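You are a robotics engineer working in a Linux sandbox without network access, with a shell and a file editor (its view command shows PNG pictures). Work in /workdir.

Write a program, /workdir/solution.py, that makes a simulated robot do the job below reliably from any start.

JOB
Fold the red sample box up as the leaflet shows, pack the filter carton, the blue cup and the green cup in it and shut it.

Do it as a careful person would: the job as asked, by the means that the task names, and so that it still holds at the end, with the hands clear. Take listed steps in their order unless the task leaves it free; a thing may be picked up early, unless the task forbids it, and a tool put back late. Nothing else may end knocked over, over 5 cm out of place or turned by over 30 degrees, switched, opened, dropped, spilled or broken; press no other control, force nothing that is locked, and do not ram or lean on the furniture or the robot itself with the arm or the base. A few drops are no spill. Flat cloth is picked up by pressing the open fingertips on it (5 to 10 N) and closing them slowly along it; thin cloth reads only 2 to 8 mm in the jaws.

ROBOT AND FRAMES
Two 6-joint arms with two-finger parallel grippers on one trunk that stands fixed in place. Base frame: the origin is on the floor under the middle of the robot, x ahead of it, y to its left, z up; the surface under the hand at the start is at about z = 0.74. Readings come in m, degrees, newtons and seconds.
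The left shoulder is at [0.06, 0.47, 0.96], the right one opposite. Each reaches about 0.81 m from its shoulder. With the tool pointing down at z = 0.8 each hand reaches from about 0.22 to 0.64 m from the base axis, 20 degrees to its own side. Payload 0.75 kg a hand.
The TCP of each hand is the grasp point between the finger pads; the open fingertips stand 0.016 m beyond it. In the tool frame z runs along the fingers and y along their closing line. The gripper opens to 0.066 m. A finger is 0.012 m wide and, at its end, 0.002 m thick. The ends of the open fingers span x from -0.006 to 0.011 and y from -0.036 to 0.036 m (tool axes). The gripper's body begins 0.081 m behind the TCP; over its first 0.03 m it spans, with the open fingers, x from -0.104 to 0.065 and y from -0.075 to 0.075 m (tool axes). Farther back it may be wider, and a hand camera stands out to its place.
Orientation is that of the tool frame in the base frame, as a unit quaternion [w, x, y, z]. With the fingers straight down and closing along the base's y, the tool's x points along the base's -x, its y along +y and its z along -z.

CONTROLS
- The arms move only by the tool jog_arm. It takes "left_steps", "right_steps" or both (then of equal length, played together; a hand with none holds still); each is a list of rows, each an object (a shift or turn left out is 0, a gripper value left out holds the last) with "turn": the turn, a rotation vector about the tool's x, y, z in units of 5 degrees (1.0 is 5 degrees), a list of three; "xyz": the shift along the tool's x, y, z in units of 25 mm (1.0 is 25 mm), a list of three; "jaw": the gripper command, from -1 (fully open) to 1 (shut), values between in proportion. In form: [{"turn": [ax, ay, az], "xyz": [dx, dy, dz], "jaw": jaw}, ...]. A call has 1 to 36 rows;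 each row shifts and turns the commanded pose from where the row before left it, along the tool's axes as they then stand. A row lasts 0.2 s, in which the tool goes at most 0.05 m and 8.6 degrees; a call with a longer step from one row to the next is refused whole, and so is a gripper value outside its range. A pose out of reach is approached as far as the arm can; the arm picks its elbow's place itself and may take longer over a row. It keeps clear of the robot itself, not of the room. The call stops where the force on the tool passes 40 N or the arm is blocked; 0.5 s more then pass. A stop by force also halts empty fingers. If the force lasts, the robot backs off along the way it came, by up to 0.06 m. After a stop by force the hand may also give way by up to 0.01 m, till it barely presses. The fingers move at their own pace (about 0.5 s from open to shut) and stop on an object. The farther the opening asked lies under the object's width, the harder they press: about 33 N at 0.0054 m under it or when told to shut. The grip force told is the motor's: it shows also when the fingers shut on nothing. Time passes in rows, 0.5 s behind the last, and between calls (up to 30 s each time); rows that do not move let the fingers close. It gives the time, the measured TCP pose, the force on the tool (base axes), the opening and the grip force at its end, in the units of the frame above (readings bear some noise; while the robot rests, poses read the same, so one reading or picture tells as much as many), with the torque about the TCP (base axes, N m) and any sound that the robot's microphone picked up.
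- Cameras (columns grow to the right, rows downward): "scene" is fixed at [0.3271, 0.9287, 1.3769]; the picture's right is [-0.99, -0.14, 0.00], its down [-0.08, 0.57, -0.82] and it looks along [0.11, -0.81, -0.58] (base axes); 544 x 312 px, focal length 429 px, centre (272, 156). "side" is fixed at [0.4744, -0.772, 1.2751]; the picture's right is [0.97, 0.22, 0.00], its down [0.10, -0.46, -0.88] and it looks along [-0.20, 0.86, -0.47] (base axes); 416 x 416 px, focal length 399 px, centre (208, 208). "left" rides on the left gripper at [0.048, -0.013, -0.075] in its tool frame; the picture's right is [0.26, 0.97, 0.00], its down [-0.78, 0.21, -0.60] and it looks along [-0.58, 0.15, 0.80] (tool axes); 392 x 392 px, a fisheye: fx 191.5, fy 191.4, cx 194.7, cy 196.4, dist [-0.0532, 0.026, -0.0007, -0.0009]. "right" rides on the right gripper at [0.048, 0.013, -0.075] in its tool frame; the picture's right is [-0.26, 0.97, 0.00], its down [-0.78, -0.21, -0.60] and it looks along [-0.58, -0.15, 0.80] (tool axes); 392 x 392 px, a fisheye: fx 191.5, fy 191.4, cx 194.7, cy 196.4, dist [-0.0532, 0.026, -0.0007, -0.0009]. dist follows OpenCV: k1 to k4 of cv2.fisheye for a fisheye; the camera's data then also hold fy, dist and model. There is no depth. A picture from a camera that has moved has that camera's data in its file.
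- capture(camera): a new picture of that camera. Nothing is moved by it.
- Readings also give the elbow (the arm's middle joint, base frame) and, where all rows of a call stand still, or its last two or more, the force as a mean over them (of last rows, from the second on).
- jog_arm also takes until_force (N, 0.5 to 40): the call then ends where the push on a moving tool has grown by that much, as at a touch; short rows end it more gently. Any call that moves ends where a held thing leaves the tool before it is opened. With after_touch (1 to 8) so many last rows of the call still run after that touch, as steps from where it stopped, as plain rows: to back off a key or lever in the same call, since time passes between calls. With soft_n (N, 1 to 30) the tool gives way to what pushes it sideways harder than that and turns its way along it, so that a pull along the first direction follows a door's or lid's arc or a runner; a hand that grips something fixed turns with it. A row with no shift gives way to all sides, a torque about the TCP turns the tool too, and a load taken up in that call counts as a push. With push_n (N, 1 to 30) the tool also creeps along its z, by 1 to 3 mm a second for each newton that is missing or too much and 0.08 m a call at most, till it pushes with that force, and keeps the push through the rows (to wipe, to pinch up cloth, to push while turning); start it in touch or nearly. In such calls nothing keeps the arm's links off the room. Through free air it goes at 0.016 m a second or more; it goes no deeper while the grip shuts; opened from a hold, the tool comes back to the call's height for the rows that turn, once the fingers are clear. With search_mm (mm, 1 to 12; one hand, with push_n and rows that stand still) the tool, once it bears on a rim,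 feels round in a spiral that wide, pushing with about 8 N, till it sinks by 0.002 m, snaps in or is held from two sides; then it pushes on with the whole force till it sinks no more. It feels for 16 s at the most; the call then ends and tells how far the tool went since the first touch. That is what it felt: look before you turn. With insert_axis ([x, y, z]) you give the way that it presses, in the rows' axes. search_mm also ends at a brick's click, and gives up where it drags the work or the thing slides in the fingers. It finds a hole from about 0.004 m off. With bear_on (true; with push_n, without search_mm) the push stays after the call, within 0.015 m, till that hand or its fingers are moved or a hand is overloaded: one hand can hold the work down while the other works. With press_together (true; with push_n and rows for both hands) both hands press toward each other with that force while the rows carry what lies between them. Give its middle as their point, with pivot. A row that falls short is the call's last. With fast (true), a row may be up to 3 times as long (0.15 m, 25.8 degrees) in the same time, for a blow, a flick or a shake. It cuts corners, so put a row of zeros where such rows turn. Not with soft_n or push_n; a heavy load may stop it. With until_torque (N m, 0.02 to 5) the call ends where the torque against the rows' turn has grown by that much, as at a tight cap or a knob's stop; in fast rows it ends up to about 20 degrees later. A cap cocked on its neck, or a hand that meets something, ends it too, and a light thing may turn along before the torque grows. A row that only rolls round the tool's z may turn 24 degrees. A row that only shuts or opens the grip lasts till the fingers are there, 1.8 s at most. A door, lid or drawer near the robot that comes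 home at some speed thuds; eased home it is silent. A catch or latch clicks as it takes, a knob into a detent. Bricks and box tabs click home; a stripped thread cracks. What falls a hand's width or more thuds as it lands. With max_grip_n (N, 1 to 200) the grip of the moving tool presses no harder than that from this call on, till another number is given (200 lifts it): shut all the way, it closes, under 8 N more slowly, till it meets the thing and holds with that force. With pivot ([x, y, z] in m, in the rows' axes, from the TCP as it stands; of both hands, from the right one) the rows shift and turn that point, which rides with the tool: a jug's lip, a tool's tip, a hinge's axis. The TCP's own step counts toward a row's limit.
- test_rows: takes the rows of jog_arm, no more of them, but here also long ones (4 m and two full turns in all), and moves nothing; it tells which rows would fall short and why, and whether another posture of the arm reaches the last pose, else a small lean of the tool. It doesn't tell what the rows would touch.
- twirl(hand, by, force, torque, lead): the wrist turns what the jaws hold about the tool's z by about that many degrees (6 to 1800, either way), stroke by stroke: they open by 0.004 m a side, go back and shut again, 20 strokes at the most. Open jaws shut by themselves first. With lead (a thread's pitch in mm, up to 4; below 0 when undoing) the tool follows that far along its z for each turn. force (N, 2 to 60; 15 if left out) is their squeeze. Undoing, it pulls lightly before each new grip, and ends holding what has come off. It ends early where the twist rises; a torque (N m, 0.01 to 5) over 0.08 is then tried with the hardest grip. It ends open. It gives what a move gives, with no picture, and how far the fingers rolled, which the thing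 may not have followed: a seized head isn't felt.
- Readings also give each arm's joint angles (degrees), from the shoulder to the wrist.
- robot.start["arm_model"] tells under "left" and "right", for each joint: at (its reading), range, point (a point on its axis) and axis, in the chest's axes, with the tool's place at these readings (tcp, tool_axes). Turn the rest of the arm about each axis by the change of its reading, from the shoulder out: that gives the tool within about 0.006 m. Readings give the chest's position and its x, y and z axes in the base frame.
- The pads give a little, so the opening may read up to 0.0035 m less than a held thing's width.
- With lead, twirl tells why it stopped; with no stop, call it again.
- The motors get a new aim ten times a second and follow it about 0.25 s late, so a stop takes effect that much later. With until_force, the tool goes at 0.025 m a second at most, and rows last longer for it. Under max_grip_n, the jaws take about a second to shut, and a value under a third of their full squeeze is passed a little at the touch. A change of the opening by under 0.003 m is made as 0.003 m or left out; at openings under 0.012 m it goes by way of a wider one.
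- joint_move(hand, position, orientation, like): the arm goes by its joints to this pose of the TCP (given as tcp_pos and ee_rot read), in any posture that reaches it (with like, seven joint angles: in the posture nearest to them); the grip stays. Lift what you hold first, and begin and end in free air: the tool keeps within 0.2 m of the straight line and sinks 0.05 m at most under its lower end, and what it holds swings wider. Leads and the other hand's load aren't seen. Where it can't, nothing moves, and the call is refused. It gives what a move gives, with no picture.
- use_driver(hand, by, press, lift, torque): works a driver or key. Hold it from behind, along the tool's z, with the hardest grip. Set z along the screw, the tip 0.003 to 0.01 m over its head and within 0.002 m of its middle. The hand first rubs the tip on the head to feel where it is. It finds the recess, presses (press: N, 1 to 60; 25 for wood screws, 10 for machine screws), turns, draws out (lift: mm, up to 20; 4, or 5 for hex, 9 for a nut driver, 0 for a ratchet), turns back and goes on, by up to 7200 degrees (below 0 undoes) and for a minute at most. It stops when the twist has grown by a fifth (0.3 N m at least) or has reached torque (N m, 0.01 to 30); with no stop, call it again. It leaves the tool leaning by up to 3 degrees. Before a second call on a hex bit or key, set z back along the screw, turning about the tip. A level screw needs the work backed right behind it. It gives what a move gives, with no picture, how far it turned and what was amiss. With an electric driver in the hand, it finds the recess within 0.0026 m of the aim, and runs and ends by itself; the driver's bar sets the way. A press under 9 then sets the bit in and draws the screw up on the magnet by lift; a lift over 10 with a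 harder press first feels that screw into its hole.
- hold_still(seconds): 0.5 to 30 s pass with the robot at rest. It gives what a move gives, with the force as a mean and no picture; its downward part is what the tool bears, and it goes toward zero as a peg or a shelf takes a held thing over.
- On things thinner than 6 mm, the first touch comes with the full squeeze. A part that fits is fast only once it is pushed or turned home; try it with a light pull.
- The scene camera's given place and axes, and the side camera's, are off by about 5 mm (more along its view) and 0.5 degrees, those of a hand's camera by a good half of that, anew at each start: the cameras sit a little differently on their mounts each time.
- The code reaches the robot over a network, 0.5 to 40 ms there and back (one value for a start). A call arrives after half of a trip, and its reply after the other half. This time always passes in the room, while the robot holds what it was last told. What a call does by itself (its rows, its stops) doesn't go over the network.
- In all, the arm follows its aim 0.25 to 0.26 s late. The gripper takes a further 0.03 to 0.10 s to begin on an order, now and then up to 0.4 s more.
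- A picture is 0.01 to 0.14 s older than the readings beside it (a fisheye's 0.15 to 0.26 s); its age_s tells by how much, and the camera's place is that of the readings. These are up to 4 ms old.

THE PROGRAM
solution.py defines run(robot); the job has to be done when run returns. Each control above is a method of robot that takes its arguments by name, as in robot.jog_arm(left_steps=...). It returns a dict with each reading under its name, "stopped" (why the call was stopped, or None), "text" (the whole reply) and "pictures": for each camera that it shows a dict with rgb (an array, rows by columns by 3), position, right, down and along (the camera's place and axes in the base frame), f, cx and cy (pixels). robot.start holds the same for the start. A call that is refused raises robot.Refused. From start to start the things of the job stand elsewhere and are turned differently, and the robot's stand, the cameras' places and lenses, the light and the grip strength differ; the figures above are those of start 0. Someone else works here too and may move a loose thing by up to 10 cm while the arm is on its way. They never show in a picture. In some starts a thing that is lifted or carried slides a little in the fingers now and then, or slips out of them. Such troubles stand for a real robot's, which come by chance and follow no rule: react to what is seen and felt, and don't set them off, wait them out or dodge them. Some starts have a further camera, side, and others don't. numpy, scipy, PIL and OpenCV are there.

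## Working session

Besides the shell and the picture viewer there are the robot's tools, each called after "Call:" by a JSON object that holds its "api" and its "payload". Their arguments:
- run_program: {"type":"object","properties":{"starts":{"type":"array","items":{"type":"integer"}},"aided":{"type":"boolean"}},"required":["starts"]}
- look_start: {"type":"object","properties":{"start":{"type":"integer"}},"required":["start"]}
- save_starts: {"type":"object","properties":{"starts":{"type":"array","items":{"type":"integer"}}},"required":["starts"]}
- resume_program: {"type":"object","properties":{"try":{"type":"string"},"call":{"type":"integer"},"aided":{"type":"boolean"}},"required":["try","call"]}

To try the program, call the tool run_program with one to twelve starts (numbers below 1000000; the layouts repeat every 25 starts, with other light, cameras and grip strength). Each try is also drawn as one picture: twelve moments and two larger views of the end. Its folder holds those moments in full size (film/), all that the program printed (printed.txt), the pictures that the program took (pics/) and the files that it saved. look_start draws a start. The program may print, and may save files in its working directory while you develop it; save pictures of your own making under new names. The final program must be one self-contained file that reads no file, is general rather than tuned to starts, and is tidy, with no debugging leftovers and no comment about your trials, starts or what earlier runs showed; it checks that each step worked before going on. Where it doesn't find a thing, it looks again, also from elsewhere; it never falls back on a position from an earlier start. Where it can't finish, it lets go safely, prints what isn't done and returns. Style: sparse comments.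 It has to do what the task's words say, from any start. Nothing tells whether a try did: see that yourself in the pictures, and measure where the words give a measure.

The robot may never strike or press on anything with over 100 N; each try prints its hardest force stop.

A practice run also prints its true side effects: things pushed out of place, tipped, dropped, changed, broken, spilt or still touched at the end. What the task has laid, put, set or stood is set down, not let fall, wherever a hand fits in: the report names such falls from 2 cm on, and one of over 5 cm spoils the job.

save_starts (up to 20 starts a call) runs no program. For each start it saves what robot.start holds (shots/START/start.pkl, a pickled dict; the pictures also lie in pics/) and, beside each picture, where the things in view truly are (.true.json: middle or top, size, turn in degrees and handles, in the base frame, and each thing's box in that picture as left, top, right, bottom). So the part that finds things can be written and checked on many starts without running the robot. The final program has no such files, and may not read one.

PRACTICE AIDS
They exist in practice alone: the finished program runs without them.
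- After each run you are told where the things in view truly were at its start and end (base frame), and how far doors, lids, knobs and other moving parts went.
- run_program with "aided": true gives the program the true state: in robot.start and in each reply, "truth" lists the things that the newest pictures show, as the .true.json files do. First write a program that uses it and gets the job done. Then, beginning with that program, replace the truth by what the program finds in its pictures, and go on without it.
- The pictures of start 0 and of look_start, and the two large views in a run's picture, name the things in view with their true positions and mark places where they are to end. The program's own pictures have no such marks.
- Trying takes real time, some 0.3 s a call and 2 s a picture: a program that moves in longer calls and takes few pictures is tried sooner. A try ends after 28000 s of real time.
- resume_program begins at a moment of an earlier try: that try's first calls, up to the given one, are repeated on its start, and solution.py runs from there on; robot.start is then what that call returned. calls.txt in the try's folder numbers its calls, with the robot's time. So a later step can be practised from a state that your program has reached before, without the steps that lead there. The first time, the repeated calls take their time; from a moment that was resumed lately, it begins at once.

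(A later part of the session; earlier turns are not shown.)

```bash
cd /workdir && ls && wc -l src/*.py && cat mk && cat src/a_base.py src/b_box.py
```

```text
L
__pycache__
log.txt
mk
off.py
old
pics
runs
shots
show.py
solution.py
src
start0
t10.py
t11.py
t12.py
t13.py
t14.py
t15.py
t16.py
t17.py
t7.py
t8.py
t9.py
tl.py
v
x1.py
x2.py
x3.py
x4.py
x5.py
x6.py
x7.py
  181 src/a_base.py
  140 src/b_box.py
  188 src/c_arm.py
   39 src/d_map.py
  205 src/e_robot.py
  234 src/g_job.py
   76 src/z_dev.py
 1063 total
#!/bin/bash
# ./mk test.py [run mark]
cd /workdir; cat src/[a-z]_*.py > solution.py
if [ -n "$2" ]; then d=$(ls -d runs/$2* | tail -1); echo "STATE=$(cat $d/state_$3.txt); STAGE='$3'" >> solution.py; echo $d $(grep "MARK $3 " $d/log.txt); else echo "STATE=None; STAGE=None" >> solution.py; fi
cat $1 >> solution.py; python3 -m py_compile solution.py
"""Folds the red sample box, packs it and shuts it. Lengths are in mm, angles in degrees."""
import copy
import functools
import itertools
import re

import cv2
import numpy as np
from scipy.ndimage import map_coordinates
from scipy.spatial import cKDTree
from scipy.spatial.transform import Rotation

TABLE = 740.0
SIGN = {'left': 1, 'right': -1}
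X, Y, Z = np.eye(3)


class Failed(Exception):
    pass


def vec(*a):
    return np.array(a, float)


def unit(v):
    return v / (np.linalg.norm(v, axis=-1, keepdims=True) + 1e-12)


def rot(v):
    return Rotation.from_rotvec(v, degrees=True).as_matrix()


def rotvec(R):
    return Rotation.from_matrix(R).as_rotvec(degrees=True)


def cos_sin(a):
    return np.cos(np.radians(a)), np.sin(np.radians(a))


def rz(a):
    c, s = cos_sin(a)
    return np.array([[c, -s, 0], [s, c, 0], [0, 0, 1]])


def ry(a):
    c, s = cos_sin(a)
    return np.array([[c, 0, s], [0, 1, 0], [-s, 0, c]])


def wrap(a):
    return (a + 180) % 360 - 180


def tool(azimuth, tilt, roll=0):
    """Fingers lean from straight down by tilt toward azimuth, rolled about their own axis."""
    return rz(azimuth) @ ry(180 - tilt) @ rz(roll)


# ---------------------------------------------------------------- kinematics

UPPER, FORE, HAND, KINK = 305.94, 300.0, 199.7, 11.31


def shoulder(side):
    return vec(60, 470 * side, 960)


def chain(side, q):
    """Points and axes of the six joints, TCP and tool axes."""
    waist = rz(q[0])
    elbow = shoulder(side) + waist @ ry(q[1] + KINK)[:, 2] * UPPER
    fore = waist @ ry(q[1] + q[2]) @ rz(q[3])
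    wrist = elbow + fore[:, 2] * FORE
    R = fore @ ry(q[4]) @ rz(q[5])
    points = np.array([shoulder(side), shoulder(side), elbow, wrist, wrist, wrist])
    axes = np.array([Z, waist[:, 1], waist[:, 1], fore[:, 2], fore[:, 1], R[:, 2]])
    return points, axes, wrist + R[:, 2] * HAND, R


def forward(side, q):
    return chain(side, q)[2:]


def inverse(side, p, R):
    d = p - R[:, 2] * HAND - shoulder(side)
    bend = np.arccos(np.clip((d @ d - UPPER ** 2 - FORE ** 2) / (2 * UPPER * FORE), -1, 1))
    lean = np.arctan2(np.hypot(d[0], d[1]), d[2]) - np.arctan2(FORE * np.sin(bend), UPPER + FORE * np.cos(bend))
    waist, lean, bend = np.degrees([np.arctan2(d[1], d[0]), lean, bend])
    M = (rz(waist) @ ry(lean + bend)).T @ R
    w = np.degrees([np.arctan2(M[1, 2], M[0, 2]), np.arccos(np.clip(M[2, 2], -1, 1)), np.arctan2(M[2, 1], -M[2, 0])])
    return np.r_[waist, lean - KINK, bend + KINK, w]


def jacobian(side, q, point=np.zeros(3)):
    """Shift of a point of the tool (mm) and its turn (degrees) for each degree of the joints."""
    points, axes, p, R = chain(side, q)
    return np.r_[np.radians(np.cross(axes, p + R @ point - points).T), axes.T]


# ---------------------------------------------------------------- pictures

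class Camera:
    def __init__(self, picture):
        self.rgb = picture['rgb']
        self.p = np.array(picture['position']) * 1000
        u, _, v = np.linalg.svd(np.array([picture[k] for k in ('right', 'down', 'along')]).T)
        self.R = u @ v
        self.f = vec(picture['f'], picture.get('fy', picture['f']))
        self.c = vec(picture['cx'], picture['cy'])
        self.dist = picture['dist'] if picture.get('model') == 'fisheye' else None

    def bend(self, a):
        return a * (1 + sum(k * a ** (2 * i + 2) for i, k in enumerate(self.dist)))

    def project(self, points, move=None):
        """Pixels of the points; move is a further shift and turn of the camera."""
        p, R = (self.p, self.R) if move is None else (self.p + move[:3], rot(move[3:]) @ self.R)
        c = (points - p) @ R
        if self.dist is None:
            return self.c + self.f * c[..., :2] / np.maximum(c[..., 2:], 1e-3)
        r = np.linalg.norm(c[..., :2], axis=-1, keepdims=True) + 1e-9
        return self.c + self.f * c[..., :2] / r * self.bend(np.minimum(np.arctan2(r, c[..., 2:]), 1.5))

    def rays(self, pixels):
        m = (pixels - self.c) / self.f
        if self.dist is None:
            return unit(np.concatenate([m, np.ones_like(m[..., :1])], -1)) @ self.R.T
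        a = np.linspace(0, 1.6, 400)
        a = np.interp(np.linalg.norm(m, axis=-1, keepdims=True), self.bend(a), a)
        return np.concatenate([unit(m) * np.sin(a), np.cos(a)], -1) @ self.R.T

    def covers(self, pixels, margin=3):
        h, w = self.rgb.shape[:2]
        inside = (pixels >= margin).all(-1) & (pixels < vec(w, h) - 1 - margin).all(-1)
        return inside if self.dist is None else inside & (np.linalg.norm(pixels - self.c, axis=-1) < 193 - margin)

    def move(self, move):
        self.p, self.R = self.p + move[:3], rot(move[3:]) @ self.R


def sample(image, pixels):
    return map_coordinates(image, [pixels[..., 1], pixels[..., 0]], order=1, mode='nearest')


def along(corners, spacing, closed=False):
    """Evenly spread points of a polyline, with its direction at each."""
    corners = np.array(corners, float)
    points, ways = [], []
    for a, b in zip(corners, np.roll(corners, -1, 0) if closed else corners[1:]):
        n = int(round(np.linalg.norm(b - a) / spacing))
        points += [a + (b - a) * (i + 0.5) / n for i in range(n)]
        ways += [unit(b - a)] * n
    return np.array(points), np.array(ways)


def normals(camera, points, ways, outward, move=None):
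    pixels = camera.project(points, move)
    t = unit(camera.project(points + ways, move) - pixels)
    n = np.c_[t[:, 1], -t[:, 0]]
    return pixels, n * np.sign(((camera.project(points + outward, move) - pixels) * n).sum(1, keepdims=True))


def find_drops(image, pixels, n, reach):
    """Where the image falls most steeply along each normal, and by how much."""
    s = np.arange(-reach - 1, reach + 1.01, 0.25)
    profile = sample(image, pixels[:, None] + n[:, None] * s[:, None])
    drop = profile[:, :-8] - profile[:, 8:]
    return pixels + n * s[4:-4][drop.argmax(1)][:, None], drop.max(1)


def robust_step(residual, x, scale, prior, rounds=3):
    """Gauss-Newton with outliers played down; prior is the expected size of each unknown."""
    for _ in range(rounds):
        r = residual(x)
        J = np.array([(residual(x + d * 0.01) - r) / 0.01 for d in np.eye(len(x))]).T
        w = 1 / (1 + (r / scale) ** 2) / scale ** 2
        H = J.T @ (J * w[:, None])
        x = x - np.linalg.solve(H + np.diag(1 / prior ** 2), J.T @ (w * r) + x / prior ** 2)
    return x, H


# ---------------------------------------------------------------- the box
# Box frame: origin under the middle of the base, x toward the lid, y to the left.

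CARD = 3.0


def mirrored(half):
    return list(half) + [(x, -y) for x, y in half[::-1]]


def make_panels():
    """name: (parent, point of the crease, way from the crease to the free edge, flat outline)"""
    panels = {
        'base': (None, (0, 0), (1, 0), mirrored([(-64.1, 91.2), (64, 91.2)])),
        'front': ('base', (-64.1, 0), (-1, 0), mirrored([(-113.3, 92.7), (-64.1, 92.7)])),
        'top': ('front', (-113.3, 0), (-1, 0), mirrored([(-119.3, 90), (-113.3, 90)])),
        'inner': ('top', (-119.3, 0), (-1, 0), mirrored([(-166.2, 86.5), (-119.3, 89.2)])),
        'back': ('base', (64, 0), (1, 0), mirrored([(64, 92.7), (113, 92.7)])),
        'lid': ('back', (113, 0), (1, 0), mirrored([(113, 88), (231, 88)])),
        'flap': ('lid', (231, 0), (1, 0), mirrored([(231, 82.6), (272.5, 71.4)]))}
    for s in (1, -1):
        for name, parent, at, way, outline in (
                ('side', 'base', (0, 91.2), (0, 1), [(-60.8, 91.2), (-60.8, 141), (60.8, 141), (60.8, 91.2)]),
                ('front ear', ('side', s), (-60.8, 117), (-1, 0),
                 [(-60.8, 94.5), (-120.7, 94.5), (-120.7, 129), (-100, 139.3), (-60.8, 139.3)]),
                ('back ear', ('side', s), (60.8, 117), (1, 0),
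                 [(60.8, 139.3), (97.5, 139.3), (117.8, 129), (117.8, 94.5), (60.8, 94.5)]),
                ('wing', 'lid', (171, 86.7), (0, 1),
                 [(119.5, 86.7), (121.2, 94), (126.2, 102.5), (142.3, 117.6), (164, 128.5), (209.4, 128.5), (224.7, 86.7)])):
            panels[name, s] = parent, at * vec(1, s), way * vec(1, s), np.array(outline)[::s] * (1, s)
    return {k: (parent, np.r_[at, CARD / 2], np.r_[way, 0.0], np.array(outline, float))
            for k, (parent, at, way, outline) in panels.items()}


PANELS = make_panels()
OUTLINE = np.array(mirrored([
    (-166.2, 32.5), (-169.3, 33.5), (-169.3, 66), (-166.2, 67.3), (-166.2, 86.5), (-120.7, 89.2), (-120.7, 129),
    (-100, 139.3), (-61, 139.3), (-61, 140.9), (61, 140.9), (61, 139.3), (97.5, 139.3), (117.8, 129), (117.8, 94.5),
    (119.5, 87), (121.2, 94), (126.2, 102.5), (142.3, 117.6), (164, 128.5), (209.4, 128.5), (224.2, 88.4),
    (231.4, 88.4), (231.4, 82.6), (272.5, 71.4)]))
RIM, RIM_WAY = along(np.c_[OUTLINE, np.full(len(OUTLINE), CARD)], 5, closed=True)
RIM, RIM_WAY = (a[(abs(abs(RIM[:, 0]) - 119) > 3) | (abs(RIM[:, 1]) > 97)] for a in (RIM, RIM_WAY))
RIM_OUT = np.cross(Z, RIM_WAY)


class Box:
    def __init__(self, x, y, yaw):
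        self.pose = vec(x, y, yaw)
        self.angles = dict.fromkeys(PANELS, 0.0)

    @property
    def R(self):
        return rz(self.pose[2])

    def world(self, *point):
        """Base-frame place of a point, or of an array of points, given in the box frame."""
        return np.squeeze(np.array(point, float)) @ self.R.T + vec(*self.pose[:2], TABLE)

    def local(self, points):
        return (points - vec(*self.pose[:2], TABLE)) @ self.R

    def frames(self, angles=None):
        """For each panel the turn and shift that take its flat points into the base frame."""
        angles = {**self.angles, **(angles or {})}
        frames = {None: (self.R, self.world(0, 0, 0))}
        for name, (parent, at, way, _) in PANELS.items():
            R, t = frames[parent]
            fold = rot(np.cross(way, Z) * angles[name]) if angles[name] else np.eye(3)
            frames[name] = R @ fold, t + R @ (at - fold @ at)
        return frames

    def point(self, name, reach, slide=0.0, above=0.0, angles=None):
        """A point of a panel: reach from its crease, slide along it, above its inner face."""
        _, at, way, _ = PANELS[name]
        R, t = self.frames(angles)[name]
        return R @ (at + way * reach + abs(np.cross(way, Z)) * slide + Z * above) + t

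    def distance(self, points, angles=None, skip=()):
        frames, nearest = self.frames(angles), np.inf
        for name, (_, _, _, outline) in PANELS.items():
            if name not in skip:
                R, t = frames[name]
                nearest = np.minimum(nearest, block_distance((points - t) @ R, np.r_[outline.min(0), 0],
                                                             np.r_[outline.max(0), CARD]))
        return nearest


def block_distance(points, low, high):
    d = np.maximum(low - points, points - high)
    return np.linalg.norm(np.maximum(d, 0), axis=-1) + np.minimum(d.max(-1), 0)


def redness(rgb):
    f = cv2.GaussianBlur(rgb.astype(np.float32), (0, 0), 0.7)
    return (f[..., 0] - f[..., 1]) / (f[..., 0] + f[..., 1] + 30)


def sight_blank(camera, box, search=7):
    """The move of the camera that lays the flat blank's outline on its picture, and how firmly it is known."""
    red, light = redness(camera.rgb), camera.rgb.max(2).astype(np.float32)
    points, ways, out = box.world(RIM), RIM_WAY @ box.R.T, RIM_OUT @ box.R.T
    seen = np.where(light > 0.45 * np.median(light[60:250, 100:290]), red, np.nan)
    pixels, n = normals(camera, points[::3], ways[::3], out[::3])
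    pairs = camera.p + 100 * camera.rays(np.array([pixels - 4 * n, pixels + 4 * n]))
    steps = np.arange(-search, search + 0.1, 1.4)
    best, move = -1, None
    for turn in np.stack(np.meshgrid(steps, steps, steps[::2]), -1).reshape(-1, 3):
        trial = np.r_[0, 0, 0, camera.R @ turn]
        inner, outer = sample(seen, camera.project(pairs, trial))
        score = np.nansum(np.clip(inner - outer, -0.15, 0.15))
        if score > best:
            best, move = score, trial
    for reach in (10, 7, 5, 3, 2):
        pixels, n = normals(camera, points, ways, out, move)
        edge, drop = find_drops(red, pixels, n, reach)
        good = (drop > 0.07) & np.isfinite(sample(seen, edge + 3 * n)) & camera.covers(edge)
        if good.sum() < 50:
            return None

        def residual(m):
            return ((camera.project(points[good], m) - edge[good]) * n[good]).sum(1)
        move, firmness = robust_step(residual, move, reach / 4, vec(30, 30, 30, 10, 10, 10))
    return (move, firmness) if (np.abs(residual(move)) < 0.7).sum() >= 50 else None


class Item:
    def __init__(self, name, size, pose):
        self.name, self.size, self.pose, self.z = name, vec(*size), vec(*pose), TABLE
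        self.round = size[0] == size[1]

    def distance(self, points):
        local = (points - vec(*self.pose[:2], self.z)) @ rz(self.pose[2])
        if self.round:
            local = np.stack([np.hypot(local[..., 0], local[..., 1]), 0 * local[..., 1], local[..., 2]], -1)
        return block_distance(local, self.size * (-0.5, -0.5, 0), self.size * (0.5, 0.5, 1))


SIZES = {'filter carton': (75, 36, 30), 'blue cup': (42, 42, 32), 'green cup': (52, 52, 29)}
```

```bash
cd /workdir && cat src/c_arm.py src/e_robot.py
```

```text
# ---------------------------------------------------------------- the arms

OPEN = 66.0
DEAD_BAND = vec(0.12, 0.8, 0.43, 0.2, 0.22, 0.15)
SAG = vec(0, 1.0, 0.5, 0, 0, 0)
GIVE = vec(0.7, 0.2, 0.2, 0.3, 0.05, 0.3)  # degrees for each N m
BLOCKS = np.array([((-22, -78, -95), (22, 78, -70)), ((40, -28, -95), (65, 28, -70)),
                   ((-120, -21, -135), (-35, 21, -90)), ((-35, -35, -230), (35, 35, -95))])
FINGER_EDGES = (([(-1.2, 33.3, 11.7), (-15.9, 37, -30.3)], (-1, -1, 0)),
                ([(1.9, 33, 14.7), (6.9, 33, 14.7)], (0, -1, 1)),
                ([(9.6, 37, 11.7), (15, 46.3, -13.3)], (1, 0, 0.5)))


def tip(finger=0, gap=OPEN):
    """The end of the finger on the tool's +y or -y side, or (0) the middle between them."""
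    return vec(4.5, finger * (gap / 2 + 1), 16.2)


@functools.lru_cache(None)
def finger_points(finger, gap, spacing):
    """Points on the four edges of a finger, in the tool frame."""
    rings = [[(x, finger * (gap / 2 + y), z) for x in xs for y in ys]
             for z, xs, ys in ((16.2, (0, 10), (0, 2)), (-28, (-16, 20), (4, 22)), (-68, (-27, 30), (7, 28)))]
    return np.vstack([rings[0]] + [along(edge, spacing)[0] for edge in zip(*rings)])


@functools.lru_cache(None)
def hull(gap):
    """Points on the outside of the gripper, in the tool frame."""
    points = [*finger_points(1, gap, 10), *finger_points(-1, gap, 10)]
    for low, high in BLOCKS:
        axes = [np.linspace(a, b, 2 + (b - a) // 30) for a, b in zip(low, high)]
        points += list(np.stack(np.meshgrid(*axes), -1).reshape(-1, 3))
    return np.array(points)


class Way:
    """A pose to pass: the tool's point `at` lies at p. push is a force to exert there, gap the jaws' opening."""

    def __init__(self, p, R, at=(0, 0, 0), push=(0, 0, 0), gap=None):
        self.at, self.R, self.push, self.gap = vec(*at), R, vec(*push), gap
        self.tcp = p - R @ self.at

    @property
    def point(self):
        return self.tcp + self.R @ self.at

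    def shifted(self, shift, push=(0, 0, 0)):
        return Way(self.point + shift, self.R, self.at, push, self.gap)

    def swung(self, hinge, turn):
        return Way(hinge + rot(turn) @ (self.point - hinge), rot(turn) @ self.R, self.at, self.push, self.gap)


class Arm:
    def __init__(self, name, reply):
        self.name, self.side = name, SIGN[name]
        self.offsets = np.zeros(18)  # of the joints, the shoulder's place and turn, the camera's place and turn
        self.gap, self.middle, self.holding = OPEN, SAG.copy(), None
        self.read(reply)
        p, R = forward(self.side, self.q)
        camera = Camera(reply['pictures'][name])
        self.mount = vec(48.1, -12.8 * self.side, -74.9), R.T @ camera.R
        self.restart()

    def read(self, reply):
        turn = Rotation.from_quat(np.roll(reply[self.name + '_ee_rot'], -1)).as_matrix()
        self.q = inverse(self.side, np.array(reply[self.name + '_tcp_pos']) * 1000, turn)
        self.force = np.array(reply[self.name + '_force'])
        self.width = reply[self.name + '_gripper_width'] * 1000

    def restart(self):
        self.sent, self.aim = self.q, self.q
        self.heading, self.run, self.push, self.at = np.zeros(6), np.zeros(6), np.zeros(3), np.zeros(3)

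    def pose(self, q=None, offsets=None):
        """Where the TCP truly is at these joint readings."""
        o = self.offsets if offsets is None else offsets
        p, R = forward(self.side, (self.q if q is None else q) + o[:6])
        lean, pivot = rot(o[9:12]), shoulder(self.side)
        return lean @ (p - pivot) + pivot + o[6:9], lean @ R

    def joints(self, p, R):
        o = self.offsets
        lean, pivot = rot(o[9:12]), shoulder(self.side)
        return inverse(self.side, (p - pivot - o[6:9]) @ lean + pivot, lean.T @ R) - o[:6]

    def camera_pose(self, q=None, offsets=None):
        o = self.offsets if offsets is None else offsets
        p, R = self.pose(q, o)
        return p + R @ (self.mount[0] + o[12:15]), R @ rot(o[15:]) @ self.mount[1]

    def where(self, at):
        p, R = self.pose()
        return p + R @ at

    def body(self, q=None, gap=None):
        p, R = self.pose(self.aim if q is None else q)
        return p + hull(self.gap if gap is None else gap) @ R.T

    def row(self, q, gap, push=np.zeros(3), at=np.zeros(3)):
        """The next row toward joint readings q, led by what friction, sag and the push will take off it."""
        step, self.aim, self.gap, self.push, self.at = q - self.aim, q, gap, push, at
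        self.heading = np.clip(self.heading + step / 0.08, -1, 1)
        self.run = np.where(self.run * step >= 0, self.run + step, step)
        torque = np.degrees(jacobian(self.side, q, at)[:3].T @ push) / 1000
        p0, R0 = forward(self.side, self.sent)
        self.sent = q + DEAD_BAND * self.heading - self.middle + GIVE * torque
        p, R = forward(self.side, self.sent)
        return {'xyz': (R0.T @ (p - p0) / 25).tolist(), 'turn': (rotvec(R0.T @ R) / 5).tolist(),
                'jaw': float(1 - 2 * self.gap / OPEN)}

    def learn(self):
        """After a move through free air: where the joints come to rest beside their aim."""
        rest = np.clip(self.q - self.sent + DEAD_BAND * self.heading, SAG - 1, SAG + 1)
        self.middle += 0.6 * (rest - self.middle) * (abs(self.run) > 0.5)

    def correct(self):
        """Leads the joints on that rest beside their aim."""
        miss = self.q - self.aim
        off = abs(miss) > 0.07
        self.middle = np.clip(self.middle + miss * off * 0.8, SAG - 1, SAG + 1)
        self.heading = np.where(off, -np.sign(miss), self.heading)

    def fit_fingers(self, cameras):
        """The camera's shift on its mount, from where the open fingers stand in its pictures."""
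        light = np.percentile([c.rgb.max(2) for c in cameras], 75, axis=0).astype(np.float32)
        dark = -np.log(cv2.GaussianBlur(light, (0, 0), 0.7) + 10)
        camera = copy.copy(cameras[0])
        camera.p, camera.R = self.mount
        points, ways, out = [], [], []
        for flip in (vec(1, 1, 1), vec(1, -1, 1)):
            for (a, b), side in FINGER_EDGES:
                points += list(np.linspace(a, b, 8) * flip)
                ways += [unit(np.subtract(b, a)) * flip] * 8
                out += [side * flip] * 8
        points, ways, out = np.array(points), np.array(ways), np.array(out)
        shifts = np.stack(np.meshgrid(*[np.arange(-9, 9.1, 1.5)] * 3), -1).reshape(-1, 1, 3)
        pixels, n = camera.project(points - shifts), normals(camera, points, ways, out)[1]
        contrast = np.clip(sample(dark, pixels - 2 * n) - sample(dark, pixels + 2 * n), 0, 0.5)
        move = np.r_[shifts[contrast.sum(1).argmax(), 0], 0, 0, 0]
        for reach in (4, 3, 2):
            pixels, n = normals(camera, points, ways, out, move)
            edge, drop = find_drops(dark, pixels, n, reach)
            move, firmness = robust_step(lambda m: ((camera.project(points, m) - edge) * n).sum(1)[drop > 0.15],
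                                         move, reach / 4, vec(3, 3, 3, 0.3, 0.3, 0.3))
        return move, firmness


def apart(a, b):
    """The room between two grippers, each given as TCP, axes and opening."""
    room = np.inf
    for (p, R, gap), (other, turn, opening) in ((a, b), (b, a)):
        points = (other + hull(opening) @ turn.T - p) @ R
        jaws = [((-w, -gap / 2 - d, low), (w, gap / 2 + d, high)) for w, d, low, high in ((28, 28, -70, -20), (17, 17, -20, 16))]
        room = min(room, *(block_distance(points, *np.array(block)).min() for block in [*BLOCKS, *jaws]))
    return room


def slack(q):
    """How many degrees the joints are inside their comfortable range."""
    return min(q[2] - 32, 150 - q[2], 130 - abs(q[3]), q[4] - 14, 118 - q[4], 168 - abs(q[5]), 64 - q[1])


def weights(firmness, slack):
    """Turns an error into standard deviations, given how firmly it was measured and the model's own slack."""
    return np.linalg.cholesky(np.linalg.inv(np.linalg.inv(firmness + 1e-6 * np.eye(6)) + np.diag(slack ** 2))).T


OFFSET_SIZES = 2 * vec(0.7, 0.5, 0.5, 3, 3, 3, 3, 3, 2, 0.25, 0.25, 0.01, 3, 3, 3, 0.3, 0.3, 0.3)


def calibrate(arms, views, fingers, pose):
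    """Fits the arms' offsets and the blank's pose to views: (arm, readings, camera in the box frame, weights)."""
    def residual(x):
        offsets, box = dict(zip(arms, x[:36].reshape(2, 18))), Box(*pose + x[36:])
        out = [W @ (offsets[arm][12:] - move) for arm, (move, W) in fingers.items()]
        for arm, q, (p, R), W in views:
            cp, cR = arm.camera_pose(q, offsets[arm])
            out.append(W @ np.r_[cp - box.world(p), rotvec(cR @ (box.R @ R).T)])
        return np.concatenate(out)
    x = np.r_[arms[0].offsets, arms[1].offsets, 0, 0, 0]
    for scale in (20, 6, 2):
        x, _ = robust_step(residual, x, scale, np.r_[OFFSET_SIZES, OFFSET_SIZES, 50, 50, 50], 2)
    arms[0].offsets, arms[1].offsets = x[:36].reshape(2, 18)
    return pose + x[36:], np.linalg.norm(residual(x)[12:].reshape(-1, 6), axis=1)


# ---------------------------------------------------------------- moving

PLATE = vec(-300, -700, 775), vec(178, 700, 835)
VIEWS = ((0, 0, 0), (-25, 15, 70), (0, 30, 110), (20, 10, -40), (-35, 35, -90), (-35, 15, -130))


class Stopped(Failed):
    pass


class Hands:
    """Both arms, what stands round them, and moves that keep clear of it."""
    carrying = False

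    def __init__(self, robot):
        self.robot, self.sounds = robot, ''
        self.left, self.right = self.arms = [Arm(name, robot.start) for name in SIGN]
        self.box, self.stand, self.items = None, None, {}

    def other(self, arm):
        return self.left if arm is self.right else self.right

    def take(self, reply):
        for arm in self.arms:
            arm.read(reply)
        self.sounds += str(reply.get('heard') or '')
        return reply

    def wait(self, seconds):
        self.take(self.robot.hold_still(seconds=seconds))

    def picture(self, arm):
        camera = Camera(self.robot.capture(camera=arm.name)['pictures'][arm.name])
        camera.p, camera.R = arm.camera_pose()
        return camera

    def send(self, steps, rest=0, **options):
        """Plays each arm's steps (joints, opening, push, point pushed with), then rest rows that stand still."""
        steps = {arm: s + [s[-1]] * rest for arm, s in steps.items()}
        done, count = 0, len(next(iter(steps.values())))
        for _ in range(30):
            rows = {arm.name + '_steps': [arm.row(*step) for step in s[done:done + 36]] for arm, s in steps.items()}
            stopped = self.take(self.robot.jog_arm(**rows, **options))['stopped']
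            if stopped:
                # A stop drops the commands of both arms. Card that gives way in the jaws causes one, too.
                steps = {arm: steps.get(arm) or [(arm.aim, arm.gap, arm.push, arm.at)] * count for arm in self.arms}
                for arm in self.arms:
                    arm.restart()
                if 'left the tool' not in stopped or self.carrying:
                    break
            done += max(int(re.search(r'row (\d+)', stopped + ' row 1')[1]) - 1, 0) if stopped else 36
            if done >= count:
                return
        raise Stopped(stopped)

    def move(self, paths, pace=12, rest=0):
        """Takes each arm straight through its list of ways, pace mm a row."""
        steps = {arm: [(arm.aim, arm.gap, arm.push)] for arm in paths}
        for ways in zip(*paths.values()):
            legs = [(arm, way, *arm.pose(steps[arm][-1][0]), *steps[arm][-1][1:3]) for arm, way in zip(paths, ways)]
            n = max(max(1, np.linalg.norm(way.tcp - p) / pace, np.linalg.norm(rotvec(R.T @ way.R)) / 5,
                        np.linalg.norm(way.push - push) / 4) for _, way, p, R, _, push in legs)
            for t in np.linspace(0, 1, int(np.ceil(n)) + 1)[1:]:
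                for arm, way, p, R, gap, push in legs:
                    turn, point = R @ rot(rotvec(R.T @ way.R) * t), p + R @ way.at
                    q = arm.joints(point + (way.point - point) * t - turn @ way.at, turn)
                    opening = gap if way.gap is None else gap + (way.gap - gap) * t
                    steps[arm].append((q, opening, push + (way.push - push) * t, way.at))
        self.send({arm: s[1:] for arm, s in steps.items()}, rest)

    def settle(self, arm, within=1.0):
        for _ in range(4):
            if np.linalg.norm(arm.pose()[0] - arm.pose(arm.aim)[0]) < within:
                break
            arm.correct()
            self.send({arm: [(arm.aim, arm.gap)]}, 1)

    def room_distance(self, points):
        near = block_distance(points, *PLATE)
        if self.stand is None:
            for corner in (vec(440, 10, 0), vec(550, -90, 0)):
                near = np.minimum(near, block_distance(points, corner, vec(1000, 800, TABLE + 270)))
        else:
            beside = map_coordinates(self.stand, ((points - GROUND[0, 0])[..., :2] / CELL).T, order=1, mode='nearest')
            near = np.minimum(near, np.maximum(beside.T, points[..., 2] - TABLE - 270))
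        for item in self.items.values():
            near = np.minimum(near, item.distance(points))
        return near

    def clearance(self, arm, q):
        points, other = arm.body(q), self.other(arm)
        return min(points[:, 2].min() - TABLE, self.room_distance(points).min(), self.box.distance(points).min(),
                   apart((*arm.pose(q), arm.gap), (*other.pose(other.aim), other.gap)))

    def travel(self, arm, way, rest=0):
        """Through free air to a way, by the joints and over whatever lies between."""
        if way.gap is not None and way.gap < arm.gap:
            arm.gap = way.gap
        ends = [arm.pose(arm.aim), (way.tcp, way.R)]
        home = unit((shoulder(arm.side) - way.tcp) * [1, 1, 0])
        best, route = -np.inf, None
        for shift in (0 * Z, 40 * Z, 80 * Z, 140 * Z, 80 * Z + 80 * home, 200 * Z + 60 * home):
            stops = [arm.aim, *(arm.joints(p + shift, R) for p, R in ends), arm.joints(*ends[1])]
            path = np.vstack([np.linspace(a, b, 2 + int(self.rows_between(arm, a, b)))[1:]
                              for a, b in zip(stops, stops[1:]) if abs(b - a).max() > 1e-3] or [stops[-1]])
            room = [self.clearance(arm, q) for q in [arm.aim, *path]]
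            score = min(room) - min(room[0], room[-1], 20) - 5 * max(0, 15 - path[:, 2].min())
            if score > best:
                best, route = score, path
            if score > -1:
                break
        steps = [(q, arm.gap) for q in route]
        if way.gap is not None and way.gap != arm.gap:
            steps += [(route[-1], way.gap)] * 3
        self.send({arm: steps}, rest)
        arm.learn()

    @staticmethod
    def rows_between(arm, a, b):
        v = np.array([jacobian(arm.side, q) @ (b - a) for q in (a, (a + b) / 2, b)])
        return max(np.linalg.norm(v[:, :3], axis=1).max() / 30, np.linalg.norm(v[:, 3:], axis=1).max() / 6.5,
                   abs(b - a).max() / 7)

    def park(self, arm):
        self.travel(arm, Way(vec(290, 310 * arm.side, 950), tool(-40 * arm.side, 0), gap=OPEN))

    def reachable(self, arm, ways):
        return all(slack(arm.joints(way.tcp, way.R)) >= 0 for way in ways)

    def rate(self, arm, ways, beside=(), floor=-np.inf):
        """The least room that the ways leave: to the joints' limits, the surroundings and the other hand's ways."""
        joints = np.array([arm.joints(way.tcp, way.R) for way in ways])
        room = min(30, 2 * min(map(slack, joints)), 120 - abs(np.diff(joints, axis=0)).max(initial=0))
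        for way in ways:
            if room > floor:
                gap = way.gap or 0.0
                points = way.tcp + hull(gap) @ way.R.T
                body = points[hull(gap)[:, 2] < -40]
                room = min(room, self.room_distance(points).min(), body[:, 2].min() - TABLE,
                           *(apart((way.tcp, way.R, gap), (w.tcp, w.R, w.gap or 0.0)) for w in beside))
        return room

    def choose(self, arm, plan, *options, beside=()):
        """Of the plan's options, each in order of preference, those that leave most room."""
        best, choice = -np.inf, None
        for index in itertools.product(*(range(len(o)) for o in options)):
            values = [o[i] for o, i in zip(options, index)]
            if 30 - sum(index) > best:
                room = self.rate(arm, plan(*values), beside, best + sum(index)) - sum(index)
                if room > best:
                    best, choice = room, values
        self.room = best
        return choice

    def view_of(self, arm, R, points, heights=(110, 150)):
        """A clear pose, turned as R, from which the hand's camera sees most of the points."""
        camera = copy.copy(self.lens[arm.name])
        centre, best, choice = points.mean(0), -np.inf, None
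        for dx, dy, z in itertools.product(range(-200, 121, 40), range(-80, 241, 40), heights):
            way = Way(vec(centre[0] + dx, centre[1] + dy * arm.side, TABLE + z), R, gap=OPEN)
            camera.p, camera.R = way.tcp + R @ arm.mount[0], R @ arm.mount[1]
            pixels = camera.project(points)
            seen = camera.covers(pixels, 15) & ((pixels[:, 1] < 140) | (abs(pixels[:, 0] - 195) < 60))
            score = (seen * np.minimum(1, 230 / np.linalg.norm(points - camera.p, axis=1)) ** 2).mean()
            if score > best and self.reachable(arm, [way]) and self.clearance(arm, arm.joints(way.tcp, R)) > 35:
                best, choice = score, way
        return choice

    def survey(self):
        """Finds the flat blank and measures the arms' errors against its outline."""
        cameras = [Camera(p) for p in self.robot.start['pictures'].values()]
        self.lens = {name: Camera(self.robot.start['pictures'][name]) for name in SIGN}
        pose = find_blank(cameras)
        self.box = Box(*pose)
        for arm in self.arms:
            way = Way(vec(290, 310 * arm.side, 1000), tool(-40 * arm.side, 0))
            self.take(self.robot.joint_move(hand=arm.name, position=(way.tcp / 1000).tolist(),
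                                            orientation=np.roll(Rotation.from_matrix(way.R).as_quat(), 1).tolist()))
            arm.restart()
            arm.sent = inverse(arm.side, way.tcp, way.R)
        shots = []
        for arm in self.arms:
            for turn, tilt, roll in VIEWS:
                way = self.view_of(arm, tool((turn - 50) * arm.side, tilt, roll * arm.side), self.box.world(RIM))
                if way:
                    self.travel(arm, way, rest=3)
                    shots.append((arm, arm.q, self.picture(arm)))
            self.park(arm)
        fingers = {}
        for arm in self.arms:
            move, firmness = arm.fit_fingers([camera for a, _, camera in shots if a is arm])
            fingers[arm] = move, weights(firmness, vec(0.4, 0.4, 0.4, 0.1, 0.1, 0.1))
        for search in (10, 3):
            views = []
            for arm, q, camera in shots:
                camera.p, camera.R = arm.camera_pose(q)
                found = sight_blank(camera, self.box, search)
                if found:
                    camera.move(found[0])
                    views.append((arm, q, (self.box.local(camera.p), self.box.R.T @ camera.R),
                                  weights(found[1], vec(0.4, 0.4, 0.4, 0.08, 0.08, 0.08))))
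            self.box.pose, misfit = calibrate(self.arms, views, fingers, self.box.pose)
            log('cal', pose, self.box.pose, misfit)
```

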